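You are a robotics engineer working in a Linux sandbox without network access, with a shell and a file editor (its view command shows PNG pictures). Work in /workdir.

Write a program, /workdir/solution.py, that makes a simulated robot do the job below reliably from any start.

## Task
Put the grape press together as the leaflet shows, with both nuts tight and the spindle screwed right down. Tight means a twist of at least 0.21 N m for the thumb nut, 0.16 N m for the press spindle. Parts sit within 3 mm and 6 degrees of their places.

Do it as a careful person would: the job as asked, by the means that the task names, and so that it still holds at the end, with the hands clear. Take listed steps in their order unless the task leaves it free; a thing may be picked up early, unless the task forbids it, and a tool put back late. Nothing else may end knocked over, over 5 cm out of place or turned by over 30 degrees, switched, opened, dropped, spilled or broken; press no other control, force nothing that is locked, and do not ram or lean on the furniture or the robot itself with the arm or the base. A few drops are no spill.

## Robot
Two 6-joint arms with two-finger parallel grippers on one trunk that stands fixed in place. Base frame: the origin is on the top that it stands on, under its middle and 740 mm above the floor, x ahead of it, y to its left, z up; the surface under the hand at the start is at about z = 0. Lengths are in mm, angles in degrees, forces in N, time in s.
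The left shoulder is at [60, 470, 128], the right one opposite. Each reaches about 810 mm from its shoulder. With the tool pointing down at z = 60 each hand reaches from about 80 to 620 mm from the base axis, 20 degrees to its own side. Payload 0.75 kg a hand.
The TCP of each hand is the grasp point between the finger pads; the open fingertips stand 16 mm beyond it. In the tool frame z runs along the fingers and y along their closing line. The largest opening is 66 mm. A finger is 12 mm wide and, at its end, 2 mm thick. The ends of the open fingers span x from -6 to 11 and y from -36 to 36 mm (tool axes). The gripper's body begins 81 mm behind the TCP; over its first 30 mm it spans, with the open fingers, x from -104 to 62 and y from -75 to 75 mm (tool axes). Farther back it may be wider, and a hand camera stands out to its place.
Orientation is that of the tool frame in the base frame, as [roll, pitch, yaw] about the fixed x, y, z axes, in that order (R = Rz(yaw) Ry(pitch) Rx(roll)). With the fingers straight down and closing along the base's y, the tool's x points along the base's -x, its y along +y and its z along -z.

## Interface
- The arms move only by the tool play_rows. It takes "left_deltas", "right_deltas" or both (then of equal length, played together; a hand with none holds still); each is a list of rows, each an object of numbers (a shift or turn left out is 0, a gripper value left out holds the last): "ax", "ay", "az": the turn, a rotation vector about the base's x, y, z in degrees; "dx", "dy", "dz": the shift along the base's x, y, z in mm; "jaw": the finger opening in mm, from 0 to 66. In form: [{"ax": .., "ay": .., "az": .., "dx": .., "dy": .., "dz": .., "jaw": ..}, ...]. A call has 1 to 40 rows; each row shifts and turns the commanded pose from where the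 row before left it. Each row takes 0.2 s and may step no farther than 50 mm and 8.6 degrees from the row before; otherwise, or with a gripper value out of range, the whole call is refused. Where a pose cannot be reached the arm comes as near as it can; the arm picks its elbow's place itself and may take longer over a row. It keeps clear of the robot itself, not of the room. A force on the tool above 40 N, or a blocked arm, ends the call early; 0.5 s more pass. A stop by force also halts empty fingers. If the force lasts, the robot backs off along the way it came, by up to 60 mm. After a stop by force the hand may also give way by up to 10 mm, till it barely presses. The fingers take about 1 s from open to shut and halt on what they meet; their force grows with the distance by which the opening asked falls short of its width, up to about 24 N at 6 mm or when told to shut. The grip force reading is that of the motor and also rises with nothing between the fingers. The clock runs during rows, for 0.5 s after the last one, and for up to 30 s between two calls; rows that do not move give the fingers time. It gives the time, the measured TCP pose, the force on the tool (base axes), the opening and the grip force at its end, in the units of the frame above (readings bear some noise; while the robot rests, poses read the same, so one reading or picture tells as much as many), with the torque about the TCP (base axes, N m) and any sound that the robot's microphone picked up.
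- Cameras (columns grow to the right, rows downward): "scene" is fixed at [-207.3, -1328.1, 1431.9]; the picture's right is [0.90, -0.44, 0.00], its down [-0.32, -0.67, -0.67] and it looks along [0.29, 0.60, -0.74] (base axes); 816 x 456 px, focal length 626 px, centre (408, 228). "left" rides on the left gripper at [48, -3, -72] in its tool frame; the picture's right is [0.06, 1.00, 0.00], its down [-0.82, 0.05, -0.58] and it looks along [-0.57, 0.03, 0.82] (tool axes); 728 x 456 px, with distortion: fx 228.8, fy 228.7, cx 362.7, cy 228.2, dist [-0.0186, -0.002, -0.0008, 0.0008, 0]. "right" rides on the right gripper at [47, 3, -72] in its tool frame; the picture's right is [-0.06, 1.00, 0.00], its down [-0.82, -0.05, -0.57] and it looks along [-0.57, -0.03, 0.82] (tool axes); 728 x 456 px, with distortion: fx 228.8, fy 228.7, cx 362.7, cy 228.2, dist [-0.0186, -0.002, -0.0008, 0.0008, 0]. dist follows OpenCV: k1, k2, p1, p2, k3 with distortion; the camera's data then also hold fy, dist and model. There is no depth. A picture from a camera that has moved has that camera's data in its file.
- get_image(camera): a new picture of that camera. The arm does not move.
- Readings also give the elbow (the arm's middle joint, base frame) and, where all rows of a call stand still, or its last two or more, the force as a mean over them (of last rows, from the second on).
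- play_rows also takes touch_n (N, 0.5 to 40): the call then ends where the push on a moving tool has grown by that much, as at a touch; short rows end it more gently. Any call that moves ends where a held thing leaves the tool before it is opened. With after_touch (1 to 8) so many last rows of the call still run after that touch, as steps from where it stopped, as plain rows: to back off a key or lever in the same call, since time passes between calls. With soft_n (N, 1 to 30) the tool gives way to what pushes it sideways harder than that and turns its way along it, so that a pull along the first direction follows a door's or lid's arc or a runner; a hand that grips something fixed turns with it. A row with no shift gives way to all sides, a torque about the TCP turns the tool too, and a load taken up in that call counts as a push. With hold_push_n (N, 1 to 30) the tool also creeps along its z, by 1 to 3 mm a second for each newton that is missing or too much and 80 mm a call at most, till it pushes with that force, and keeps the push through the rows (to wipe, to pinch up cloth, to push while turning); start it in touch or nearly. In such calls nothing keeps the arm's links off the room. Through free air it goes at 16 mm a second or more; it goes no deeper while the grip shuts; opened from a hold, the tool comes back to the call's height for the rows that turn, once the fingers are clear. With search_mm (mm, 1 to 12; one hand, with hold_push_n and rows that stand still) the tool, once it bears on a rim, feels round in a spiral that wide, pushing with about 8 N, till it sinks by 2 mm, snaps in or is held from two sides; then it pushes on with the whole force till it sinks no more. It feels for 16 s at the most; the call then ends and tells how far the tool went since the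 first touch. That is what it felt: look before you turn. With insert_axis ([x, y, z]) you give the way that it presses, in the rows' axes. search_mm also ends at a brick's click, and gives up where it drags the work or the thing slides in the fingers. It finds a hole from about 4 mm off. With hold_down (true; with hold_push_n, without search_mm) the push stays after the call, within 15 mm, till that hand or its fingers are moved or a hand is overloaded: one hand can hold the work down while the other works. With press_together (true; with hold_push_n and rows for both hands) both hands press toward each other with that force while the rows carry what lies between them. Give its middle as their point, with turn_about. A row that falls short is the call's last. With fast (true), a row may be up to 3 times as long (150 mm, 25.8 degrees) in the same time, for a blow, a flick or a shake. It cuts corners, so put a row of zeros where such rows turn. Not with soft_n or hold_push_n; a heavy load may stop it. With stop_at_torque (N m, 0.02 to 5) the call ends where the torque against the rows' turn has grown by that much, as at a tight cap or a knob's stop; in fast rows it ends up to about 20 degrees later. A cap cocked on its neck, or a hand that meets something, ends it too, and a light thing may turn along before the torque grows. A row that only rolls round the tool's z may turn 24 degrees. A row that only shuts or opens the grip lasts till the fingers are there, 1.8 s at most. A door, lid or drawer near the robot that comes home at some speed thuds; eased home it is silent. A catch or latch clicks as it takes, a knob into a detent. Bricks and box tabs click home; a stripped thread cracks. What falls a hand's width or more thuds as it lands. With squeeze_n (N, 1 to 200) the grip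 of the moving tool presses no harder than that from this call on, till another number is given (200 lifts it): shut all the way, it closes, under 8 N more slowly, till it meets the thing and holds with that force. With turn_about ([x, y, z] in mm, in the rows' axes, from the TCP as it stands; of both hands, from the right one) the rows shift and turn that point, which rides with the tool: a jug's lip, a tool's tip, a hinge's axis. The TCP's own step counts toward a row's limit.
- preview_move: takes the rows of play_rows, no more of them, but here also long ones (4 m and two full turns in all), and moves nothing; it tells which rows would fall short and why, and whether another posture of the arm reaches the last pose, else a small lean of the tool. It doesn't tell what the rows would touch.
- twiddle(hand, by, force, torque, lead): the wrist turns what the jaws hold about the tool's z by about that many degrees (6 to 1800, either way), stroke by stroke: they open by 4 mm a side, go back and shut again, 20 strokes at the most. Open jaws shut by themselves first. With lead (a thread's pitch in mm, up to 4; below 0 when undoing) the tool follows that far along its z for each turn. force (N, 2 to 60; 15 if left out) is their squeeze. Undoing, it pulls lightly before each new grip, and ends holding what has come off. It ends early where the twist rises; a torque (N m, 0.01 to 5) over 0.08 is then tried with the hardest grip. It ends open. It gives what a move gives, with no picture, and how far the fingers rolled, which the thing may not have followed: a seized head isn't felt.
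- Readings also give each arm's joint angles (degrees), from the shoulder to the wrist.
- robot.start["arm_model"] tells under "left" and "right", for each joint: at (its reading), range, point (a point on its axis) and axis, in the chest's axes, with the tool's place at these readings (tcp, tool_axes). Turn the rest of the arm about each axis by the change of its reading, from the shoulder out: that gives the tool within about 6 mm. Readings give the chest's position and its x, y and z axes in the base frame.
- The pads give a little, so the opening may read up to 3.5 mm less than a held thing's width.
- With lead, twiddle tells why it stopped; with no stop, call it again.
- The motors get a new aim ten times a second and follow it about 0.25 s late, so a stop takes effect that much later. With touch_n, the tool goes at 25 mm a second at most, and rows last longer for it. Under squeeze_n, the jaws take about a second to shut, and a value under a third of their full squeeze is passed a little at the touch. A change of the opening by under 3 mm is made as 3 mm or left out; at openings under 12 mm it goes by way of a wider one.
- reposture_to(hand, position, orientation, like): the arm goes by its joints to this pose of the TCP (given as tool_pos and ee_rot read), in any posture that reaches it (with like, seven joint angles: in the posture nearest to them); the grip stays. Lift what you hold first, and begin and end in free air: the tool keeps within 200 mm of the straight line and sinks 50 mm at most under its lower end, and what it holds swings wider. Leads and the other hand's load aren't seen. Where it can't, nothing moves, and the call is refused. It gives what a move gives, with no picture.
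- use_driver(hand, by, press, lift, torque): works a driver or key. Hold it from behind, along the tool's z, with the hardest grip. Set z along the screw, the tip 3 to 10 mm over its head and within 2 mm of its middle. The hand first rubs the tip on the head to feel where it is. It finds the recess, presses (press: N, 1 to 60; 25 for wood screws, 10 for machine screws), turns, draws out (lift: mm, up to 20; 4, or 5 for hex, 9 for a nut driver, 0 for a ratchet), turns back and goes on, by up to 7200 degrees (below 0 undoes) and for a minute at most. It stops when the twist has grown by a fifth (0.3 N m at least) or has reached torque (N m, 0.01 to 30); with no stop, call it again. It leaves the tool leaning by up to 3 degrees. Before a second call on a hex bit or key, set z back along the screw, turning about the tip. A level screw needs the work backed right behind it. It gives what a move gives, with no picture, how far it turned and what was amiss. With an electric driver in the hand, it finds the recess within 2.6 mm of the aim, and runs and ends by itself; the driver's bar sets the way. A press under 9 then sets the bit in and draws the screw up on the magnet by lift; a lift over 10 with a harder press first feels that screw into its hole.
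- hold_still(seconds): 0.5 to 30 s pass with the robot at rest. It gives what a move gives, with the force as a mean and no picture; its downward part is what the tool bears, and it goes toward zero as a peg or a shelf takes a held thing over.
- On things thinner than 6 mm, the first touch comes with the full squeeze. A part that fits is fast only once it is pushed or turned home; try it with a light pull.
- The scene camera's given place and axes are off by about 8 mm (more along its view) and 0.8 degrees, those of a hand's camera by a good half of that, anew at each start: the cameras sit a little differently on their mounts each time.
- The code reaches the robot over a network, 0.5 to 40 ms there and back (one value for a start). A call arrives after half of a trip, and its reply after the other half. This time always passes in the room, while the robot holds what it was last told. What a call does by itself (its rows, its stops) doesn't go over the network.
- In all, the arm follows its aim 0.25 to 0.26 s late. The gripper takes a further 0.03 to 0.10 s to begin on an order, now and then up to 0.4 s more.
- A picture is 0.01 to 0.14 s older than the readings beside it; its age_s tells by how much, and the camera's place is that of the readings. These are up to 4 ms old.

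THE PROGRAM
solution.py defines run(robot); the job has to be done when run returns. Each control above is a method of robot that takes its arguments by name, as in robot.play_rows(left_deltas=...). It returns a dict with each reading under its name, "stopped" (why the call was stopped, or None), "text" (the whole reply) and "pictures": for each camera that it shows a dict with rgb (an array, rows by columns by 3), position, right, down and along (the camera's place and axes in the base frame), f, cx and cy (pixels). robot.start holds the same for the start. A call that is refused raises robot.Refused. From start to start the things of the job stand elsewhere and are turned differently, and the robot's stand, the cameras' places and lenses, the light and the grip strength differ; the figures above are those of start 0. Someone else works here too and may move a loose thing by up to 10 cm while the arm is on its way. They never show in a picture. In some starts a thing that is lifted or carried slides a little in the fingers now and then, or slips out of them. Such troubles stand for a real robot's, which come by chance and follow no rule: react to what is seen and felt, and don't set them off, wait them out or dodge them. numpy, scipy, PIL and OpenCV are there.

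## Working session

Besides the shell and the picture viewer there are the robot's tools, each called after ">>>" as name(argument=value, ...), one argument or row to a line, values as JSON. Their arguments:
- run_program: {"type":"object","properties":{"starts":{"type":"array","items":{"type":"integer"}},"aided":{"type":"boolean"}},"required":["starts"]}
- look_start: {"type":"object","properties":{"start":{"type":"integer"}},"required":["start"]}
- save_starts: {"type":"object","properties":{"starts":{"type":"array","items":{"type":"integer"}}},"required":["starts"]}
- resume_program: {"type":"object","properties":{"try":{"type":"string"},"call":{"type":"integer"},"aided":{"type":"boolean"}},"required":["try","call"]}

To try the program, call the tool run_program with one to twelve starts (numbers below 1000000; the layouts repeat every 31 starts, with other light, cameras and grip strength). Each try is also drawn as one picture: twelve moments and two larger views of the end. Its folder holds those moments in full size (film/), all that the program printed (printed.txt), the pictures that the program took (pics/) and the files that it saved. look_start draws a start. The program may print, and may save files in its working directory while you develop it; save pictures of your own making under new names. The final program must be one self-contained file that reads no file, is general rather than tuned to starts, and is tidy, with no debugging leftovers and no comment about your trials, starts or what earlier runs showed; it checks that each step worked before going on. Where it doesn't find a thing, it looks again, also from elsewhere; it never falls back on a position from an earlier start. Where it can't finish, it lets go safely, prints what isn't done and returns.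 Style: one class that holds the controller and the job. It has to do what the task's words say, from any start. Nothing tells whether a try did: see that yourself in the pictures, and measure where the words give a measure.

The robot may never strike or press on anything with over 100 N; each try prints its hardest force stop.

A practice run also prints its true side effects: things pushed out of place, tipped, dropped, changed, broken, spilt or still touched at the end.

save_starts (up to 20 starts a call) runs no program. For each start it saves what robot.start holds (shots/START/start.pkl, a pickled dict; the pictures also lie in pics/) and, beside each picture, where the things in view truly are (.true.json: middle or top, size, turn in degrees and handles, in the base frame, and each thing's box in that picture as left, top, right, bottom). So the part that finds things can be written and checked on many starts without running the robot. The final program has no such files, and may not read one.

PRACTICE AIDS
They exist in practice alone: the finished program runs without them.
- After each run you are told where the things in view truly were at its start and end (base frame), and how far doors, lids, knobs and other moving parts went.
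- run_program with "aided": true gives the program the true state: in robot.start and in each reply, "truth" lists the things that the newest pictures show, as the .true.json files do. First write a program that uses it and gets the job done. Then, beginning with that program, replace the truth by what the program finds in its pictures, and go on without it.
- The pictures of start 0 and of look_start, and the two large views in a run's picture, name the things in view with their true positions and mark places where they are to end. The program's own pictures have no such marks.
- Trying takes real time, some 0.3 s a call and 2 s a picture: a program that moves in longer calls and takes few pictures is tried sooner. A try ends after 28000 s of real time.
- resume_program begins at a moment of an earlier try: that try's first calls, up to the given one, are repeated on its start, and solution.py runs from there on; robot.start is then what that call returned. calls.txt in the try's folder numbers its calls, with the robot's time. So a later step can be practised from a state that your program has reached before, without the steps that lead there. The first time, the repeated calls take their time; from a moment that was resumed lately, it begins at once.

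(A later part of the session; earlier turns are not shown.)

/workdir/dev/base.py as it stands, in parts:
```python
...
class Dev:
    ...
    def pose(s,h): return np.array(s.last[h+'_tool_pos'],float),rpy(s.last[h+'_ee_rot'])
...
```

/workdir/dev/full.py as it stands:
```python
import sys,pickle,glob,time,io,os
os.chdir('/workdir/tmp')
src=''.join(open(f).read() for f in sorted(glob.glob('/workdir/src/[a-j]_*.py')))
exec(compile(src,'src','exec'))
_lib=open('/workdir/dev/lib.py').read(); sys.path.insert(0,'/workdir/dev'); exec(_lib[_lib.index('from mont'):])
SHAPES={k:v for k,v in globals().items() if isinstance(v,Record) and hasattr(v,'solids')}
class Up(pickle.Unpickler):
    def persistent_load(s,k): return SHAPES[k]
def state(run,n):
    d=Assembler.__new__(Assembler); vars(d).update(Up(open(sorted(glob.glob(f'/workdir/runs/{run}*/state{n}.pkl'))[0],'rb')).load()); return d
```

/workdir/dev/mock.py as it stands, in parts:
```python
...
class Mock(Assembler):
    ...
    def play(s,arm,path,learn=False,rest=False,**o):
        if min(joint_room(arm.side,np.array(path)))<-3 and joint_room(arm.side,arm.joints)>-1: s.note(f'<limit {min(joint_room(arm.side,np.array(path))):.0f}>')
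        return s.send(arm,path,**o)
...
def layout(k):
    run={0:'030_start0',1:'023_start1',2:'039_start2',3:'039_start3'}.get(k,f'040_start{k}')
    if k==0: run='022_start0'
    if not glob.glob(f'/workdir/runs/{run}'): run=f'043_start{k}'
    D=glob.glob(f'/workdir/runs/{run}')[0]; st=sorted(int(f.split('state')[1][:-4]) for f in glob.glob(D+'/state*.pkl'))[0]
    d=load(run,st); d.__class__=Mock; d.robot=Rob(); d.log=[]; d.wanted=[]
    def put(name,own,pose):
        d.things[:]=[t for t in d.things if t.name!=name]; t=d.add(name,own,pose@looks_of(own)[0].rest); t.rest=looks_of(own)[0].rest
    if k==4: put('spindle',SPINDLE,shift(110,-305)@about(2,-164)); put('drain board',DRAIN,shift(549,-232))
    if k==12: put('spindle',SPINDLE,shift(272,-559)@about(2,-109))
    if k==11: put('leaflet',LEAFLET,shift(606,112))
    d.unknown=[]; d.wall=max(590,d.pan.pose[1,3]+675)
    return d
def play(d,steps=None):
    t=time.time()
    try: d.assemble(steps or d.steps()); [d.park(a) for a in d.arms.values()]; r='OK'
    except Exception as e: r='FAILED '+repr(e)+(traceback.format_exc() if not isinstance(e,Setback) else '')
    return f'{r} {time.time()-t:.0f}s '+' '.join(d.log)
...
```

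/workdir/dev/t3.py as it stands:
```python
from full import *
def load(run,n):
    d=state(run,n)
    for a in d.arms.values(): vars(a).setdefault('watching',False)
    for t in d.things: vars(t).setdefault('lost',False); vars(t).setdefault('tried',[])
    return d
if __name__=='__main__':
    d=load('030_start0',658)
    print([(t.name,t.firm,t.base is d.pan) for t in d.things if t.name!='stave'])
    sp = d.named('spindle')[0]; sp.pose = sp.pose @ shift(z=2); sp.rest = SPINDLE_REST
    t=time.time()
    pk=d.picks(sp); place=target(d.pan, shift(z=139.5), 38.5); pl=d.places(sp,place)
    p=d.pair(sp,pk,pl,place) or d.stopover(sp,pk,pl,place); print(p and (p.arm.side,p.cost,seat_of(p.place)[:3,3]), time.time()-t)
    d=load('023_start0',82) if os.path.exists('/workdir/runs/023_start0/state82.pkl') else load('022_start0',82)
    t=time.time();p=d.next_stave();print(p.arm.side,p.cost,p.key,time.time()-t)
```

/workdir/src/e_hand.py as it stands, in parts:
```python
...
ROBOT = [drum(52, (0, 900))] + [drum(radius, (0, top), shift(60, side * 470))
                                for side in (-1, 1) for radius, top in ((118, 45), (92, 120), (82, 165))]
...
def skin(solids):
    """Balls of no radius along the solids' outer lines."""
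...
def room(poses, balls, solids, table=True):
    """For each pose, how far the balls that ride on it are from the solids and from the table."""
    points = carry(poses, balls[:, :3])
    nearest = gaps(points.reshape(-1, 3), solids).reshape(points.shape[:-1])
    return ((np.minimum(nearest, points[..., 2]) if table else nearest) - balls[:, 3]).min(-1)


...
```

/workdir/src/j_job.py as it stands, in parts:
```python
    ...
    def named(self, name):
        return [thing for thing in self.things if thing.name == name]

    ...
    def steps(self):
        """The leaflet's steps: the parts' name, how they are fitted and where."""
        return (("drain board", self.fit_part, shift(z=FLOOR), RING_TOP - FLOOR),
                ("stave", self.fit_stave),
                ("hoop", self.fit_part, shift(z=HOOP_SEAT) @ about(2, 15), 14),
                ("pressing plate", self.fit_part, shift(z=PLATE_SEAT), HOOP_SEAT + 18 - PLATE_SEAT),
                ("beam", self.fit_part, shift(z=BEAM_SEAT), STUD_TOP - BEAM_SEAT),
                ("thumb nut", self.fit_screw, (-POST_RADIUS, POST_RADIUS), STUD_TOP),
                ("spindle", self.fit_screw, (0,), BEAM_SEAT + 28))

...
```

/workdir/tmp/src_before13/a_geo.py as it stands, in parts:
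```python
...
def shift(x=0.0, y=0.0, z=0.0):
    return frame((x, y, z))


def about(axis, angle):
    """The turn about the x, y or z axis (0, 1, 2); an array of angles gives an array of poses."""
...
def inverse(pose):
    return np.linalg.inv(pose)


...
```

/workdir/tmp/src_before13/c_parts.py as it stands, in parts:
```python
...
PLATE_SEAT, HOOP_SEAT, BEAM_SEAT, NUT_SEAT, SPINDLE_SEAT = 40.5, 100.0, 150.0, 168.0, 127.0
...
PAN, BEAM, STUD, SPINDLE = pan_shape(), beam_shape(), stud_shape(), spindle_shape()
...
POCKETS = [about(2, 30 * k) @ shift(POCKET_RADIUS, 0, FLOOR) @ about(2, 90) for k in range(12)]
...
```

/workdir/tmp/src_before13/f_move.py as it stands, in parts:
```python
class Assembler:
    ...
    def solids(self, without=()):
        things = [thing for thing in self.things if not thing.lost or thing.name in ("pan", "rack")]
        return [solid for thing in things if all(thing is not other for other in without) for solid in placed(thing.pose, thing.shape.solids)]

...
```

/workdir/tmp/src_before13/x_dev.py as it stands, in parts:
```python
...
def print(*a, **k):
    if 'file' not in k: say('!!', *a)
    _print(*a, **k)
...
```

```bash
cd /workdir/dev; cat > t51.py <<'EOF'
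from mock import *
def fitted(d):
    def seat(t,s): t.pose,t.base,t.firm,t.rest=d.pan.pose@s,d.pan,True,np.eye(4)
    for t,p in zip(d.named('stave'),POCKETS): seat(t,p)
    for name,_,*det in d.steps():
        if name in('drain board','hoop','pressing plate','beam'): seat(d.named(name)[0],det[0])
    for t,x in zip(d.named('thumb nut'),(-115,115)): seat(t,shift(x,0,NUT_SEAT))
for k in map(int,sys.argv[1:]):
    out=[]
    for yaw in (0,70,140,210,280):
        try: d=layout(k)
        except Exception as e: print(k,'no layout',repr(e)); break
        fitted(d); sp=d.named('spindle')[0]; g=sp.pose@inverse(sp.rest); new=g@about(2,yaw)@sp.rest
        if yaw and room(new,skin(SPINDLE.solids),d.solids([sp])+ROBOT,table=False)<15: continue
        sp.pose=new
        out.append(play(d,d.steps()[-1:]))
    print(k,*out,sep=' | ',flush=True)
EOF
(OMP_NUM_THREADS=1 python t51.py 0 1 2 3 4 5 6 7 > ../tmp/m1.txt 2>&1 &  OMP_NUM_THREADS=1 python t51.py 8 9 10 11 12 13 14 15 > ../tmp/m2.txt 2>&1; wait); cat ../tmp/m1.txt ../tmp/m2.txt | cut -c1-400
```

```text
0 | OK 6s spi.r9/31:9> spi.r9/24:4 Sr0
1 | OK 2s spi.r9/2:3 Sr0 | OK 3s spi.r9/2:3 Sr0 | OK 3s spi.r9/24:2 Sr0 | OK 3s spi.r9/40:1 Sr0 | OK 3s spi.r9/2:2 Sr0
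2 | OK 2s spi.r9/18:5 Sl4 | OK 2s spi.r9/24:3 Sl4 | OK 2s spi.r9/38:3 Sl4 | OK 2s spi.r9/18:7 Sl4 | OK 6s spi.r9/38:4> spi.r9/38:2 Sl4
3 | OK 6s spi.r9/42:14> spi.l9/18:7 Sl0 | OK 6s spi.r9/38:8> spi.r9/38:3 Sl0 | OK 5s spi.r11.5/39:14> spi.r9/38:3 Sl0 | OK 3s spi.r9/39:6 Sl0 | OK 3s spi.r9/41:7 Sl0
4 | OK 6s spi.r9/25:7> spi.r9/0:4 Sl18 | OK 2s spi.r9/18:5 Sl18
5 | OK 6s spi.r9/38:8> spi.l9/18:6 Sl8 | OK 3s spi.r9/1:4 Sl8 | OK 3s spi.r9/38:3 Sl8 | OK 3s spi.r9/39:1 Sl8 | OK 3s spi.r9/1:5 Sl8
6 | OK 2s spi.r9/38:3 Sr0 | OK 2s spi.r9/38:4 Sr0 | OK 2s spi.r9/18:8 Sr0 | OK 7s spi.r9/38:6> spi.r9/0:3 Sr0 | OK 2s spi.r9/18:7 Sr0
7 | OK 3s spi.r9/0:3 Sr8 | OK 3s spi.r9/38:1 Sr8 | OK 3s spi.r9/38:2 Sr8
8 | OK 3s spi.r9/37:1 Sr4 | OK 3s spi.r9/1:3 Sr4 | OK 3s spi.r9/1:3 Sr4 | OK 3s spi.r9/1:3 Sr4 | OK 3s spi.r9/24:2 Sr4
9 | OK 2s spi.r9/0:2 Sr0
10 | OK 2s spi.r9/37:1 Sl12 | OK 2s spi.r9/38:2 Sl12 | OK 2s spi.r9/1:6 Sl12 | OK 2s spi.r9/24:5 Sl12
11 | OK 6s spi.r9/38:7> spi.r9/38:2 Sl0
12 | OK 2s spi.r9/38:2 Sr2 | OK 3s spi.r9/38:2 Sr2 | OK 3s spi.r9/38:2 Sr2 | OK 3s spi.r9/0:2 Sr2 | OK 2s spi.r9/0:2 Sr2
13 | OK 3s spi.r9/23:2 Sr10
14 | OK 2s spi.r9/1:3 Sr10 | OK 3s spi.r9/1:4 Sr10
15 no layout IndexError('list index out of range')
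15
```

```bash
cd /workdir/src; cat s1.py build.sh; ./build.sh s1.py; python -c "import ast;ast.parse(open('/workdir/solution.py').read())"
```

```text
MOST_TRIES = 7
def script(d):
    if not STATE: d.prepare(); d.mark('stock')
    CUR.n = 1
    d.assemble(d.steps())
    for a in sorted(d.arms.values(), key=lambda arm: arm.parked): d.stand_down(a)
    d.scene('pan', 'stave', 'hoop', 'plate', 'bar', 'drain')
#!/bin/bash
# build.sh script.py [run_dir call]  -> development solution.py
cd /workdir/src
cat [a-j]_*.py x_dev.py > ../solution.py
if [ -n "$2" ]; then python -c "
import zlib,base64;print('RESUME=$3;STATE=',repr(base64.b64encode(zlib.compress(open('/workdir/runs/$2/state$3.pkl','rb').read())).decode()))" >> ../solution.py; else echo "RESUME=0;STATE=None" >> ../solution.py; fi
cat $1 >> ../solution.py; python -m py_compile ../solution.py
```

>>> run_program(
  starts=[4,5,13,2,14,15,37,38],
  aided=true,
)

```text
start 4: the program ran to its end; ended at 1905 s after 1075 calls; force stops 0; side effects: gp spindle is still touched; picture: runs/047_start4/film.png
truly, at the start (base frame, mm): grape press pan middle [389.0, -6.0, 94.0], turned -11.0 degrees; drain board middle [549.0, -232.0, 17.0], turned -100.0 degrees; oak stave middle [278.0, 266.0, 51.0], turned -90.0 degrees; oak stave middle [278.0, 220.0, 51.0], turned -90.0 degrees; oak stave middle [278.0, 174.0, 51.0], turned -90.0 degrees; oak stave middle [332.0, 266.0, 51.0], turned -90.0 degrees; oak stave middle [332.0, 220.0, 51.0], turned -90.0 degrees; oak stave middle [332.0, 174.0, 51.0], turned -90.0 degrees; oak stave middle [301.0, -194.0, 51.0], turned -87.0 degrees; oak stave middle [303.0, -240.0, 51.0], turned -87.0 degrees; oak stave middle [306.0, -286.0, 51.0], turned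 -87.0 degrees; oak stave middle [355.0, -191.0, 51.0], turned -87.0 degrees; oak stave middle [357.0, -237.0, 51.0], turned -87.0 degrees; oak stave middle [360.0, -283.0, 51.0], turned -87.0 degrees; basket hoop middle [464.0, 243.0, 9.0], turned -81.0 degrees; pressing plate middle [549.0, -417.0, 43.0], turned -111.0 degrees
truly, at the end (base frame, mm): grape press pan middle [386.0, -4.0, 94.0], turned -13.0 degrees; oak stave middle [368.0, 74.0, 69.0], turned 17.0 degrees; oak stave middle [437.0, 58.0, 69.0], turned -43.0 degrees; oak stave middle [320.0, 23.0, 69.0], turned 77.0 degrees; oak stave middle [405.0, 75.0, 69.0], turned -13.0 degrees; oak stave middle [337.0, 56.0, 69.0], turned -133.0 degrees; oak stave middle [456.0, -8.0, 69.0], turned 77.0 degrees; oak stave middle [322.0, -13.0, 69.0], turned -73.0 degrees; oak stave middle [372.0, -61.0, 69.0], turned 167.0 degrees; oak stave middle [408.0, -60.0, 69.0], turned -162.0 degrees; oak stave middle [439.0, -41.0, 69.0], turned -133.0 degrees; oak stave middle [340.0, -44.0, 69.0], turned 137.0 degrees; basket hoop middle [387.0, 7.0, 109.0], turned -40.0 degrees; pressing plate middle [387.0, 9.0, 83.0], turned -66.0 degrees; press crossbar middle [388.0, 7.0, 164.0], turned -13.0 degrees; thumb nut middle [276.0, 33.0, 175.0], turned -114.0 degrees
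Setback: the fingers did not get round the thumb nut.
Setback: the fingers slid off the spindle.
Setback: the fingers slid off the spindle.
Setback: the fingers slid off the spindle.
Setback: the fingers slid off the spindle.
Setback: the fingers slid off the spindle.
Setback: the fingers slid off the spindle.
Setback: the fingers slid off the spindle.
FAILED 1075 RuntimeError('a step was tried too often')

start 5: the program ran to its end; ended at 1949 s after 1066 calls; force stops 0; side effects: none; picture: runs/047_start5/film.png
truly, at the start (base frame, mm): grape press pan middle [401.0, 101.0, 94.0], turned 175.0 degrees; drain board middle [496.0, -169.0, 17.0], turned -83.0 degrees; oak stave middle [265.0, 375.0, 51.0], turned -93.0 degrees; oak stave middle [262.0, 329.0, 51.0], turned -93.0 degrees; oak stave middle [260.0, 283.0, 51.0], turned -93.0 degrees; oak stave middle [319.0, 372.0, 51.0], turned -93.0 degrees; oak stave middle [316.0, 326.0, 51.0], turned -93.0 degrees; oak stave middle [314.0, 280.0, 51.0], turned -93.0 degrees; oak stave middle [254.0, -123.0, 51.0], turned -59.0 degrees; oak stave middle [277.0, -163.0, 51.0], turned -59.0 degrees; oak stave middle [301.0, -202.0, 51.0], turned -59.0 degrees; oak stave middle [300.0, -96.0, 51.0], turned -59.0 degrees; oak stave middle [324.0, -135.0, 51.0], turned -59.0 degrees; oak stave middle [347.0, -175.0, 51.0], turned -59.0 degrees; basket hoop middle [460.0, 394.0, 9.0], turned 11.0 degrees; pressing plate middle [466.0, -333.0, 43.0], turned 169.0 degrees
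truly, at the end (base frame, mm): grape press pan middle [398.0, 101.0, 94.0], turned 172.0 degrees; oak stave middle [406.0, 160.0, 69.0], turned -8.0 degrees; oak stave middle [370.0, 155.0, 69.0], turned 22.0 degrees; oak stave middle [440.0, 145.0, 69.0], turned -38.0 degrees; oak stave middle [353.0, 35.0, 69.0], turned -38.0 degrees; oak stave middle [341.0, 133.0, 69.0], turned -128.0 degrees; oak stave middle [461.0, 116.0, 69.0], turned -68.0 degrees; oak stave middle [331.0, 64.0, 69.0], turned -68.0 degrees; oak stave middle [451.0, 47.0, 69.0], turned -128.0 degrees; oak stave middle [327.0, 100.0, 69.0], turned -98.0 degrees; oak stave middle [387.0, 20.0, 69.0], turned -8.0 degrees; oak stave middle [422.0, 25.0, 69.0], turned -158.0 degrees; oak stave middle [466.0, 80.0, 69.0], turned -98.0 degrees; basket hoop middle [397.0, 89.0, 109.0], turned -13.0 degrees; pressing plate middle [398.0, 92.0, 83.0], turned 84.0 degrees; press crossbar middle [395.0, 90.0, 164.0], turned -9.0 degrees
Setback: the fingers did not get round the thumb nut.
Setback: the place for the spindle is out of reach.

start 13: the program ran to its end; ended at 1704 s after 903 calls; force stops 0; side effects: none; picture: runs/047_start13/film.png
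truly, at the start (base frame, mm): grape press pan middle [347.0, -37.0, 94.0], turned -91.0 degrees; drain board middle [469.0, -262.0, 17.0], turned -86.0 degrees; oak stave middle [288.0, 253.0, 51.0], turned -95.0 degrees; oak stave middle [284.0, 207.0, 51.0], turned -95.0 degrees; oak stave middle [280.0, 161.0, 51.0], turned -95.0 degrees; oak stave middle [342.0, 248.0, 51.0], turned -95.0 degrees; oak stave middle [338.0, 202.0, 51.0], turned -95.0 degrees; oak stave middle [334.0, 156.0, 51.0], turned -95.0 degrees; oak stave middle [306.0, -224.0, 51.0], turned -93.0 degrees; oak stave middle [304.0, -270.0, 51.0], turned -93.0 degrees; oak stave middle [301.0, -316.0, 51.0], turned -93.0 degrees; oak stave middle [360.0, -227.0, 51.0], turned -93.0 degrees; oak stave middle [358.0, -273.0, 51.0], turned -93.0 degrees; oak stave middle [355.0, -319.0, 51.0], turned -93.0 degrees; basket hoop middle [521.0, 272.0, 9.0], turned -6.0 degrees; pressing plate middle [556.0, -431.0, 43.0], turned -129.0 degrees
truly, at the end (base frame, mm): grape press pan middle [349.0, -36.0, 94.0], turned -90.0 degrees; oak stave middle [300.0, -71.0, 69.0], turned -60.0 degrees; oak stave middle [325.0, 25.0, 69.0], turned 30.0 degrees; oak stave middle [300.0, -2.0, 69.0], turned -120.0 degrees; oak stave middle [290.0, -36.0, 69.0], turned -90.0 degrees; oak stave middle [360.0, 34.0, 69.0], turned -1.0 degrees; oak stave middle [430.0, -36.0, 69.0], turned -90.0 degrees; oak stave middle [325.0, -97.0, 69.0], turned 151.0 degrees; oak stave middle [360.0, -106.0, 69.0], turned 180.0 degrees; oak stave middle [421.0, -1.0, 69.0], turned -60.0 degrees; basket hoop middle [360.0, -37.0, 109.0], turned -105.0 degrees; pressing plate middle [360.0, -34.0, 83.0], turned -85.0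 degrees; press crossbar middle [360.0, -35.0, 164.0], turned 90.0 degrees; thumb nut middle [360.0, 79.0, 175.0], turned -141.0 degrees; thumb nut middle [360.0, -151.0, 175.0], turned 109.0 degrees; press spindle middle [360.0, -35.0, 167.0], turned -124.0 degrees

start 2: the program ran to its end; ended at 1786 s after 914 calls; force stops 0; side effects: none; picture: runs/047_start2/film.png
truly, at the start (base frame, mm): grape press pan middle [287.0, 41.0, 94.0], turned -175.0 degrees; drain board middle [399.0, -166.0, 17.0], turned -97.0 degrees; oak stave middle [203.0, 314.0, 51.0], turned -75.0 degrees; oak stave middle [216.0, 269.0, 51.0], turned -75.0 degrees; oak stave middle [228.0, 225.0, 51.0], turned -75.0 degrees; oak stave middle [256.0, 328.0, 51.0], turned -75.0 degrees; oak stave middle [268.0, 284.0, 51.0], turned -75.0 degrees; oak stave middle [280.0, 239.0, 51.0], turned -75.0 degrees; oak stave middle [245.0, -195.0, 51.0], turned -90.0 degrees; oak stave middle [245.0, -241.0, 51.0], turned -90.0 degrees; oak stave middle [245.0, -287.0, 51.0], turned -90.0 degrees; oak stave middle [299.0, -195.0, 51.0], turned -90.0 degrees; oak stave middle [299.0, -241.0, 51.0], turned -90.0 degrees; oak stave middle [299.0, -287.0, 51.0], turned -90.0 degrees; basket hoop middle [451.0, 320.0, 9.0], turned 88.0 degrees; pressing plate middle [492.0, -361.0, 43.0], turned -104.0 degrees
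truly, at the end (base frame, mm): grape press pan middle [283.0, 44.0, 94.0], turned -179.0 degrees; oak stave middle [283.0, 103.0, 69.0], turned 0.0 degrees; oak stave middle [344.0, 69.0, 69.0], turned -60.0 degrees; oak stave middle [222.0, 67.0, 69.0], turned -119.0 degrees; oak stave middle [354.0, 34.0, 69.0], turned -90.0 degrees; oak stave middle [318.0, 94.0, 69.0], turned 151.0 degrees; oak stave middle [247.0, 93.0, 69.0], turned -149.0 degrees; oak stave middle [344.0, -1.0, 69.0], turned -119.0 degrees; oak stave middle [223.0, -3.0, 69.0], turned -60.0 degrees; oak stave middle [249.0, -28.0, 69.0], turned 150.0 degrees; oak stave middle [214.0, 32.0, 69.0], turned 91.0 degrees; oak stave middle [319.0, -27.0, 69.0], turned 31.0 degrees; oak stave middle [285.0, -37.0, 69.0], turned -179.0 degrees; basket hoop middle [283.0, 32.0, 109.0], turned 58.0 degrees; pressing plate middle [284.0, 35.0, 83.0], turned -13.0 degrees; press crossbar middle [282.0, 33.0, 164.0], turned 1.0 degrees
Setback: the fingers did not get round the thumb nut.

start 14: the program ran to its end; ended at 1926 s after 1016 calls; force stops 0; side effects: none; picture: runs/047_start14/film.png
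truly, at the start (base frame, mm): grape press pan middle [322.0, -4.0, 94.0], turned -168.0 degrees; drain board middle [559.0, -256.0, 17.0], turned 169.0 degrees; oak stave middle [267.0, 279.0, 51.0], turned -87.0 degrees; oak stave middle [269.0, 233.0, 51.0], turned -87.0 degrees; oak stave middle [272.0, 187.0, 51.0], turned -87.0 degrees; oak stave middle [320.0, 282.0, 51.0], turned -87.0 degrees; oak stave middle [323.0, 236.0, 51.0], turned -87.0 degrees; oak stave middle [326.0, 190.0, 51.0], turned -87.0 degrees; oak stave middle [308.0, -225.0, 51.0], turned -73.0 degrees; oak stave middle [322.0, -269.0, 51.0], turned -73.0 degrees; oak stave middle [335.0, -313.0, 51.0], turned -73.0 degrees; oak stave middle [360.0, -210.0, 51.0], turned -73.0 degrees; oak stave middle [373.0, -254.0, 51.0], turned -73.0 degrees; oak stave middle [387.0, -298.0, 51.0], turned -73.0 degrees; basket hoop middle [597.0, 416.0, 9.0], turned -15.0 degrees; pressing plate middle [565.0, -458.0, 43.0], turned 30.0 degrees
truly, at the end (base frame, mm): grape press pan middle [321.0, -5.0, 94.0], turned -167.0 degrees; oak stave middle [344.0, 52.0, 69.0], turned 164.0 degrees; oak stave middle [375.0, 33.0, 69.0], turned -47.0 degrees; oak stave middle [392.0, 1.0, 69.0], turned 103.0 degrees; oak stave middle [308.0, 53.0, 69.0], turned 13.0 degrees; oak stave middle [276.0, 36.0, 69.0], turned 44.0 degrees; oak stave middle [257.0, 5.0, 69.0], turned -106.0 degrees; oak stave middle [391.0, -36.0, 69.0], turned -107.0 degrees; oak stave middle [340.0, -84.0, 69.0], turned -167.0 degrees; oak stave middle [304.0, -82.0, 69.0], turned 163.0 degrees; oak stave middle [372.0, -66.0, 69.0], turned -137.0 degrees; oak stave middle [273.0, -63.0, 69.0], turned -47.0 degrees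; oak stave middle [256.0, -31.0, 69.0], turned 103.0 degrees; basket hoop middle [326.0, -15.0, 109.0], turned -42.0 degrees; pressing plate middle [324.0, -13.0, 83.0], turned 87.0 degrees; press crossbar middle [324.0, -16.0, 164.0], turned 13.0 degrees
Setback: the fingers did not get round the thumb nut.
Setback: the fingers did not get round the thumb nut.

start 15: the program ran to its end; ended at 1806 s after 962 calls; force stops 0; side effects: none; picture: runs/047_start15/film.png
truly, at the start (base frame, mm): grape press pan middle [264.0, -122.0, 94.0], turned -10.0 degrees; drain board middle [512.0, -347.0, 17.0], turned -71.0 degrees; oak stave middle [266.0, 147.0, 51.0], turned -88.0 degrees; oak stave middle [268.0, 101.0, 51.0], turned -88.0 degrees; oak stave middle [270.0, 55.0, 51.0], turned -88.0 degrees; oak stave middle [320.0, 149.0, 51.0], turned -88.0 degrees; oak stave middle [322.0, 103.0, 51.0], turned -88.0 degrees; oak stave middle [324.0, 57.0, 51.0], turned -88.0 degrees; oak stave middle [191.0, -353.0, 51.0], turned -66.0 degrees; oak stave middle [210.0, -395.0, 51.0], turned -66.0 degrees; oak stave middle [229.0, -437.0, 51.0], turned -66.0 degrees; oak stave middle [240.0, -331.0, 51.0], turned -66.0 degrees; oak stave middle [259.0, -373.0, 51.0], turned -66.0 degrees; oak stave middle [278.0, -415.0, 51.0], turned -66.0 degrees; basket hoop middle [464.0, 145.0, 9.0], turned -107.0 degrees; pressing plate middle [476.0, -600.0, 43.0], turned 27.0 degrees
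truly, at the end (base frame, mm): grape press pan middle [266.0, -129.0, 94.0], turned -15.0 degrees; oak stave middle [288.0, -51.0, 69.0], turned -15.0 degrees; oak stave middle [337.0, -101.0, 69.0], turned -76.0 degrees; oak stave middle [219.0, -168.0, 69.0], turned -45.0 degrees; oak stave middle [251.0, -51.0, 69.0], turned 15.0 degrees; oak stave middle [220.0, -69.0, 69.0], turned -135.0 degrees; oak stave middle [201.0, -137.0, 69.0], turned -75.0 degrees; oak stave middle [251.0, -187.0, 69.0], turned 165.0 degrees; oak stave middle [202.0, -100.0, 69.0], turned -106.0 degrees; oak stave middle [318.0, -168.0, 69.0], turned -135.0 degrees; oak stave middle [287.0, -187.0, 69.0], turned 15.0 degrees; oak stave middle [318.0, -69.0, 69.0], turned -45.0 degrees; oak stave middle [337.0, -137.0, 69.0], turned -105.0 degrees; basket hoop middle [268.0, -119.0, 109.0], turned -137.0 degrees; pressing plate middle [268.0, -120.0, 83.0], turned 100.0 degrees; press crossbar middle [270.0, -119.0, 164.0], turned -16.0 degrees
Setback: the thumb nut has moved.
Setback: the fingers did not get round the thumb nut.

start 37: the program ran to its end; ended at 1771 s after 904 calls; force stops 0; side effects: none; picture: runs/047_start37/film.png
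truly, at the start (base frame, mm): grape press pan middle [289.0, -63.0, 94.0], turned 12.0 degrees; drain board middle [459.0, -285.0, 17.0], turned -105.0 degrees; oak stave middle [204.0, 216.0, 51.0], turned -87.0 degrees; oak stave middle [207.0, 170.0, 51.0], turned -87.0 degrees; oak stave middle [209.0, 124.0, 51.0], turned -87.0 degrees; oak stave middle [258.0, 219.0, 51.0], turned -87.0 degrees; oak stave middle [261.0, 173.0, 51.0], turned -87.0 degrees; oak stave middle [263.0, 127.0, 51.0], turned -87.0 degrees; oak stave middle [246.0, -300.0, 51.0], turned -77.0 degrees; oak stave middle [256.0, -345.0, 51.0], turned -77.0 degrees; oak stave middle [267.0, -390.0, 51.0], turned -77.0 degrees; oak stave middle [298.0, -288.0, 51.0], turned -77.0 degrees; oak stave middle [309.0, -333.0, 51.0], turned -77.0 degrees; oak stave middle [319.0, -377.0, 51.0], turned -77.0 degrees; basket hoop middle [409.0, 188.0, 9.0], turned 4.0 degrees; pressing plate middle [516.0, -499.0, 43.0], turned 121.0 degrees
truly, at the end (base frame, mm): grape press pan middle [288.0, -65.0, 94.0], turned 15.0 degrees; oak stave middle [334.0, -5.0, 69.0], turned -45.0 degrees; oak stave middle [235.0, -5.0, 69.0], turned -134.0 degrees; oak stave middle [353.0, -37.0, 69.0], turned -74.0 degrees; oak stave middle [303.0, 12.0, 69.0], turned 165.0 degrees; oak stave middle [267.0, 13.0, 69.0], turned 16.0 degrees; oak stave middle [217.0, -37.0, 69.0], turned -105.0 degrees; oak stave middle [334.0, -104.0, 69.0], turned -135.0 degrees; oak stave middle [303.0, -122.0, 69.0], turned -165.0 degrees; oak stave middle [267.0, -123.0, 69.0], turned 165.0 degrees; oak stave middle [352.0, -72.0, 69.0], turned -105.0 degrees; oak stave middle [235.0, -104.0, 69.0], turned -45.0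 degrees; oak stave middle [217.0, -73.0, 69.0], turned -76.0 degrees; basket hoop middle [285.0, -55.0, 109.0], turned -4.0 degrees; pressing plate middle [285.0, -54.0, 83.0], turned -178.0 degrees; press crossbar middle [284.0, -55.0, 164.0], turned -165.0 degrees
Setback: the hoop has moved.

start 38: the program ran to its end; ended at 1962 s after 1044 calls; force stops 0; side effects: none; picture: runs/047_start38/film.png
truly, at the start (base frame, mm): grape press pan middle [433.0, -109.0, 94.0], turned 87.0 degrees; drain board middle [496.0, -341.0, 17.0], turned 27.0 degrees; oak stave middle [189.0, 117.0, 51.0], turned -73.0 degrees; oak stave middle [203.0, 73.0, 51.0], turned -73.0 degrees; oak stave middle [217.0, 29.0, 51.0], turned -73.0 degrees; oak stave middle [241.0, 133.0, 51.0], turned -73.0 degrees; oak stave middle [254.0, 89.0, 51.0], turned -73.0 degrees; oak stave middle [268.0, 45.0, 51.0], turned -73.0 degrees; oak stave middle [245.0, -338.0, 51.0], turned -61.0 degrees; oak stave middle [267.0, -378.0, 51.0], turned -61.0 degrees; oak stave middle [289.0, -419.0, 51.0], turned -61.0 degrees; oak stave middle [293.0, -312.0, 51.0], turned -61.0 degrees; oak stave middle [315.0, -352.0, 51.0], turned -61.0 degrees; oak stave middle [337.0, -393.0, 51.0], turned -61.0 degrees; basket hoop middle [476.0, 143.0, 9.0], turned -176.0 degrees; pressing plate middle [438.0, -550.0, 43.0], turned 70.0 degrees
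truly, at the end (base frame, mm): grape press pan middle [432.0, -112.0, 94.0], turned 85.0 degrees; oak stave middle [364.0, -70.0, 69.0], turned -125.0 degrees; oak stave middle [392.0, -47.0, 69.0], turned -155.0 degrees; oak stave middle [428.0, -41.0, 69.0], turned 175.0 degrees; oak stave middle [485.0, -82.0, 69.0], turned -66.0 degrees; oak stave middle [491.0, -118.0, 69.0], turned -97.0 degrees; oak stave middle [381.0, -169.0, 69.0], turned 145.0 degrees; oak stave middle [358.0, -140.0, 69.0], turned -65.0 degrees; oak stave middle [352.0, -104.0, 69.0], turned 84.0 degrees; oak stave middle [450.0, -175.0, 69.0], turned 25.0 degrees; oak stave middle [414.0, -181.0, 69.0], turned 175.0 degrees; oak stave middle [462.0, -55.0, 69.0], turned -36.0 degrees; oak stave middle [479.0, -152.0, 69.0], turned 55.0 degrees; basket hoop middle [422.0, -110.0, 109.0], turned 137.0 degrees; pressing plate middle [420.0, -111.0, 83.0], turned 122.0 degrees; press crossbar middle [421.0, -112.0, 164.0], turned -95.0 degrees
Setback: the fingers did not get round the thumb nut.
Setback: the thumb nut did not come free.
Setback: the spindle did not come free.
```

```bash
cd /workdir/dev; ./lg 047_start4 "pick spindle" 170 | grep -v "height\|truth" | head -120
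```

```text
882 pick spindle right at [ 176.1 -286.3   14. ] w 11.5 tilt 1 cost 10.1 to [190.    0.   13.2]
897   gap 10.9
899   sight True grip change [ 0.  0.  0.  0.  0. -0.] on base  tilt 89.9
904 pick spindle right at [190.    0.   13.2] w 9 tilt 24 cost 2.6 to [392.    7.9 138.3]
914   gap 9.2
916   sight True grip change [-1.1  0.   1.8 -1.3 -1.   0.3] on base [  2.9   1.9 197.4   0.8  -0.3 132.8] tilt 0.6
918   sight True grip change [-1.2 -0.2 -0.7 -0.8 -2.8 -0.4] on base [  5.3  -1.  184.3  -2.2  -0.4 133.9] tilt 1.7
921   line_up 3 calls; miss [-0.2 -0.3 -0.8] ang [-0.  -0.4 -0.3] 
922   sight True grip change [-1.1  0.1  1.6 -1.3 -0.4  0.5] on base [ -4.4   0.4 178.2   1.    1.7 136.6] tilt 1.4
923   line_up 1 calls; miss [-0.1 -0.4 -0.8] ang [ 0.5 -0.1 -0.1] 
924   sight True grip change [-1.1 -0.   1.6 -1.6 -0.5  0.1] on base [ -0.4   0.  184.9   0.5  -1.3 135. ] tilt 1.3
924   line_up 0 calls; miss [0.1 0.3 0.5] ang [ 1.  -0.3 -0. ] 
== spindle call 931 t=1561 cpu=231
== on spindle call 931 t=1561 cpu=231
931 stance left 18
940   gauge [  0.    0.  138.6] change [ 0.7  0.4 -0.6 -1.5]
943   wind -91>84 True twist 0.06 tips [  2.1  -0.2 208.2] F [3, -4.5, 0.1] T [0.22, 0.22, 0.03] g 28.7
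!! Setback: the fingers slid off the spindle.
948 RECOVER
== trouble call 948 t=1611 cpu=236
951 play_rows stopped in row 7 (left hand): the held thing left the tool; the commanded pose is now the  | stopped in row 7 (left hand): the held thing left the tool; the
== recovered call 951 t=1614 cpu=236
== on spindle call 951 t=1614 cpu=236
951 stance left 16
952 reposture_to  | 
957   gauge [  0.   0. 137.] change [-1.  -0.8 -1.3 -8.6]
!! Setback: the fingers slid off the spindle.
962 RECOVER
== trouble call 962 t=1642 cpu=242
965 play_rows stopped in row 6 (left hand): the held thing left the tool; the commanded pose is now the  | stopped in row 6 (left hand): the held thing left the tool; the
== recovered call 965 t=1645 cpu=242
== on spindle call 965 t=1645 cpu=242
965 stance left 16
966 reposture_to  | 
971   gauge [ -0.    0.  136.1] change [-0.6 -0.8 -0.3  0.6]
!! Setback: the fingers slid off the spindle.
974 RECOVER
== trouble call 974 t=1668 cpu=246
977 play_rows stopped in row 6 (left hand): the held thing left the tool; the commanded pose is now the  | stopped in row 6 (left hand): the held thing left the tool; the
== recovered call 977 t=1671 cpu=246
== on spindle call 977 t=1671 cpu=246
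977 stance left 16
978 reposture_to  | 
983   gauge [ -0.    0.  134.7] change [-0.3 -0.3 -1.5  1.2]
986   wind -88>83 True twist 0.08 tips [  2.3   0.1 203.1] F [-2.5, 3, -2.9] T [-0.03, 0.03, 0.07] g 29.0
!! Setback: the fingers slid off the spindle.
989 RECOVER
== trouble call 989 t=1709 cpu=250
992 play_rows stopped in row 6 (left hand): the held thing left the tool; the commanded pose is now the  | stopped in row 6 (left hand): the held thing left the tool; the
== recovered call 992 t=1712 cpu=250
== on spindle call 992 t=1712 cpu=251
992 stance left 16
993 reposture_to  | 
999   gauge [ -0.    0.  133.2] change [  1.1   0.4  -0.6 -24.6]
!! Setback: the fingers slid off the spindle.
1002 RECOVER
== trouble call 1002 t=1736 cpu=256
1005 play_rows stopped in row 6 (left hand): the held thing left the tool; the commanded pose is now the  | stopped in row 6 (left hand): the held thing left the tool; th
== recovered call 1005 t=1739 cpu=256
== on spindle call 1005 t=1739 cpu=256
1005 stance left 16
1006 reposture_to  | 
1012   gauge [ -0.   0. 132.] change [ 0.6  0.6 -0.6 15.3]
!! Setback: the fingers slid off the spindle.
1015 RECOVER
== trouble call 1015 t=1765 cpu=262
1018 play_rows stopped in row 5 (left hand): the held thing left the tool; the commanded pose is now the  | stopped in row 5 (left hand): the held thing left the tool; th
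== recovered call 1018 t=1768 cpu=262
== on spindle call 1018 t=1768 cpu=262
1018 stance left 16
1019 reposture_to  | 
1024   gauge [ -0.    0.  131.1] change [ 0.7  0.2 -0.8  0.8]
1027   wind -89>84 True twist 0.08 tips [  2.5  -0.7 197.6] F [11.9, -17.2, 11.8] T [0.38, 0.34, 0.03] g 29.7
1030   wind -96>83 True twist 0.11 tips [  2.8   0.  197.3] F [8.2, -12.3, 4.1] T [0.32, 0.35, 0.05] g 29.4
1033   wind -98>83 True twist 0.10 tips [  2.4   0.  197.1] F [8.9, -12, 7.6] T [0.38, 0.3, 0.06] g 29.0
1035   gauge [  0.   0. 129.] change [ 0.8 -0.8  1.4 -9.1]
1037   wind -88>83 True twist 0.14 tips [  3.3   3.2 198.1] F [-5.6, 8.1, -9.4] T [-0.1, -0.12, 0.17] g 28.4
1040 play_rows stopped in row 4 (left hand): the torque grew by the amount asked; the commanded pose is n | stopped in row 4 (left hand): the torque grew by the amount as
1040   wind -96>-89 False twist -0.18 tips [  3.3   1.8 195.9] F [-5, 5.5, -0.8] T [0.17, -0.1, -0.14] g 29.4
1043   gauge [ -0.    0.  128.2] change [ 0.2  0.   0.1 13.6]
1052   wind -102>-99 True twist 0.19 tips [  2.8   1.8 196.4] F [12.9, -17.6, 10.1] T [0.29, 0.41, 0.12] g 29.0
1053   wind -99>-95 True twist 0.18 tips [  3.1   2.2 197.3] F [8.9, -12.7, 5.7] T [0.37, 0.33, 0.14] g 29.0
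1054   wind -95>-92 True twist 0.17 tips [  3.3   2.4 198.4] F [-0.8, 2, -7.8] T [-0.13, -0.1, 0.19] g 28.4
1055   wind -92>-88 True twist 0.22 tips [  3.4   2.3 198.8] F [2.4, -2.3, -2.9] T [-0.05, 0.05, 0.21] g 28.4
1056   wind -88>-85 True twist 0.18 tips [  3.4   2.  199.5] F [5.1, -7.3, 1.2] T [0.12, 0.1, 0.17] g 28.1
1057   wind -85>-81 True twist 0.16 tips [  3.3   1.7 199.8] F [2.7, -3.5, -1.1] T [0, -0.1, 0.2] g 28.1
1058   wind -81>-78 True twist 0.19 tips [  3.6   1.7 200. ] F [12.8, -15.4, 9.1] T [0.26, 0.26, 0.16] g 28.1
1059   wind -78>-74 True twist 0.16 tips [  3.4   1.2 200. ] F [9.1, -12.6, 5.9] T [0.06, -0.06, 0.19] g 28.1
1060   wind -74>-71 True twist 0.22 tips [  2.9   1.1 199.9] F [10.2, -15.7, 9.4] T [0.04, 0.14, 0.19] g 28.1
1061   wind -71>-67 True twist 0.18 tips [  2.4   0.7 199.9] F [8.9, -12.8, 8.1] T [0.03, -0.01, 0.2] g 27.7
1064   gauge [  0.    0.  128.1] change [ 0.2  0.   0.5 34.2]
1067   wind -102>-99 True twist 0.17 tips [  3.3   1.4 194.4] F [2.5, -2.8, -0.4] T [0.18, 0.29, 0.12] g 29.4
1068   wind -99>-96 True twist 0.23 tips [  3.9   2.1 194.9] F [3.4, -4.5, -0.3] T [0.42, 0.37, 0.19] g 29.4
1069   wind -96>-92 True twist 0.20 tips [  4.4   2.7 195. ] F [2.6, -2.2, -0.6] T [0.19, 0.11, 0.2] g 29.0
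1072   gauge [  0.    0.  128.2] change [-0.3 -0.1 -0.2  9.5]
!! Setback: the fingers slid off the spindle.
Traceback (most recent call last):
RuntimeError: a step was tried too often

!! FAILED 1075 RuntimeError('a step was tried too often')
== end call 1075 t=1905 cpu=273
```

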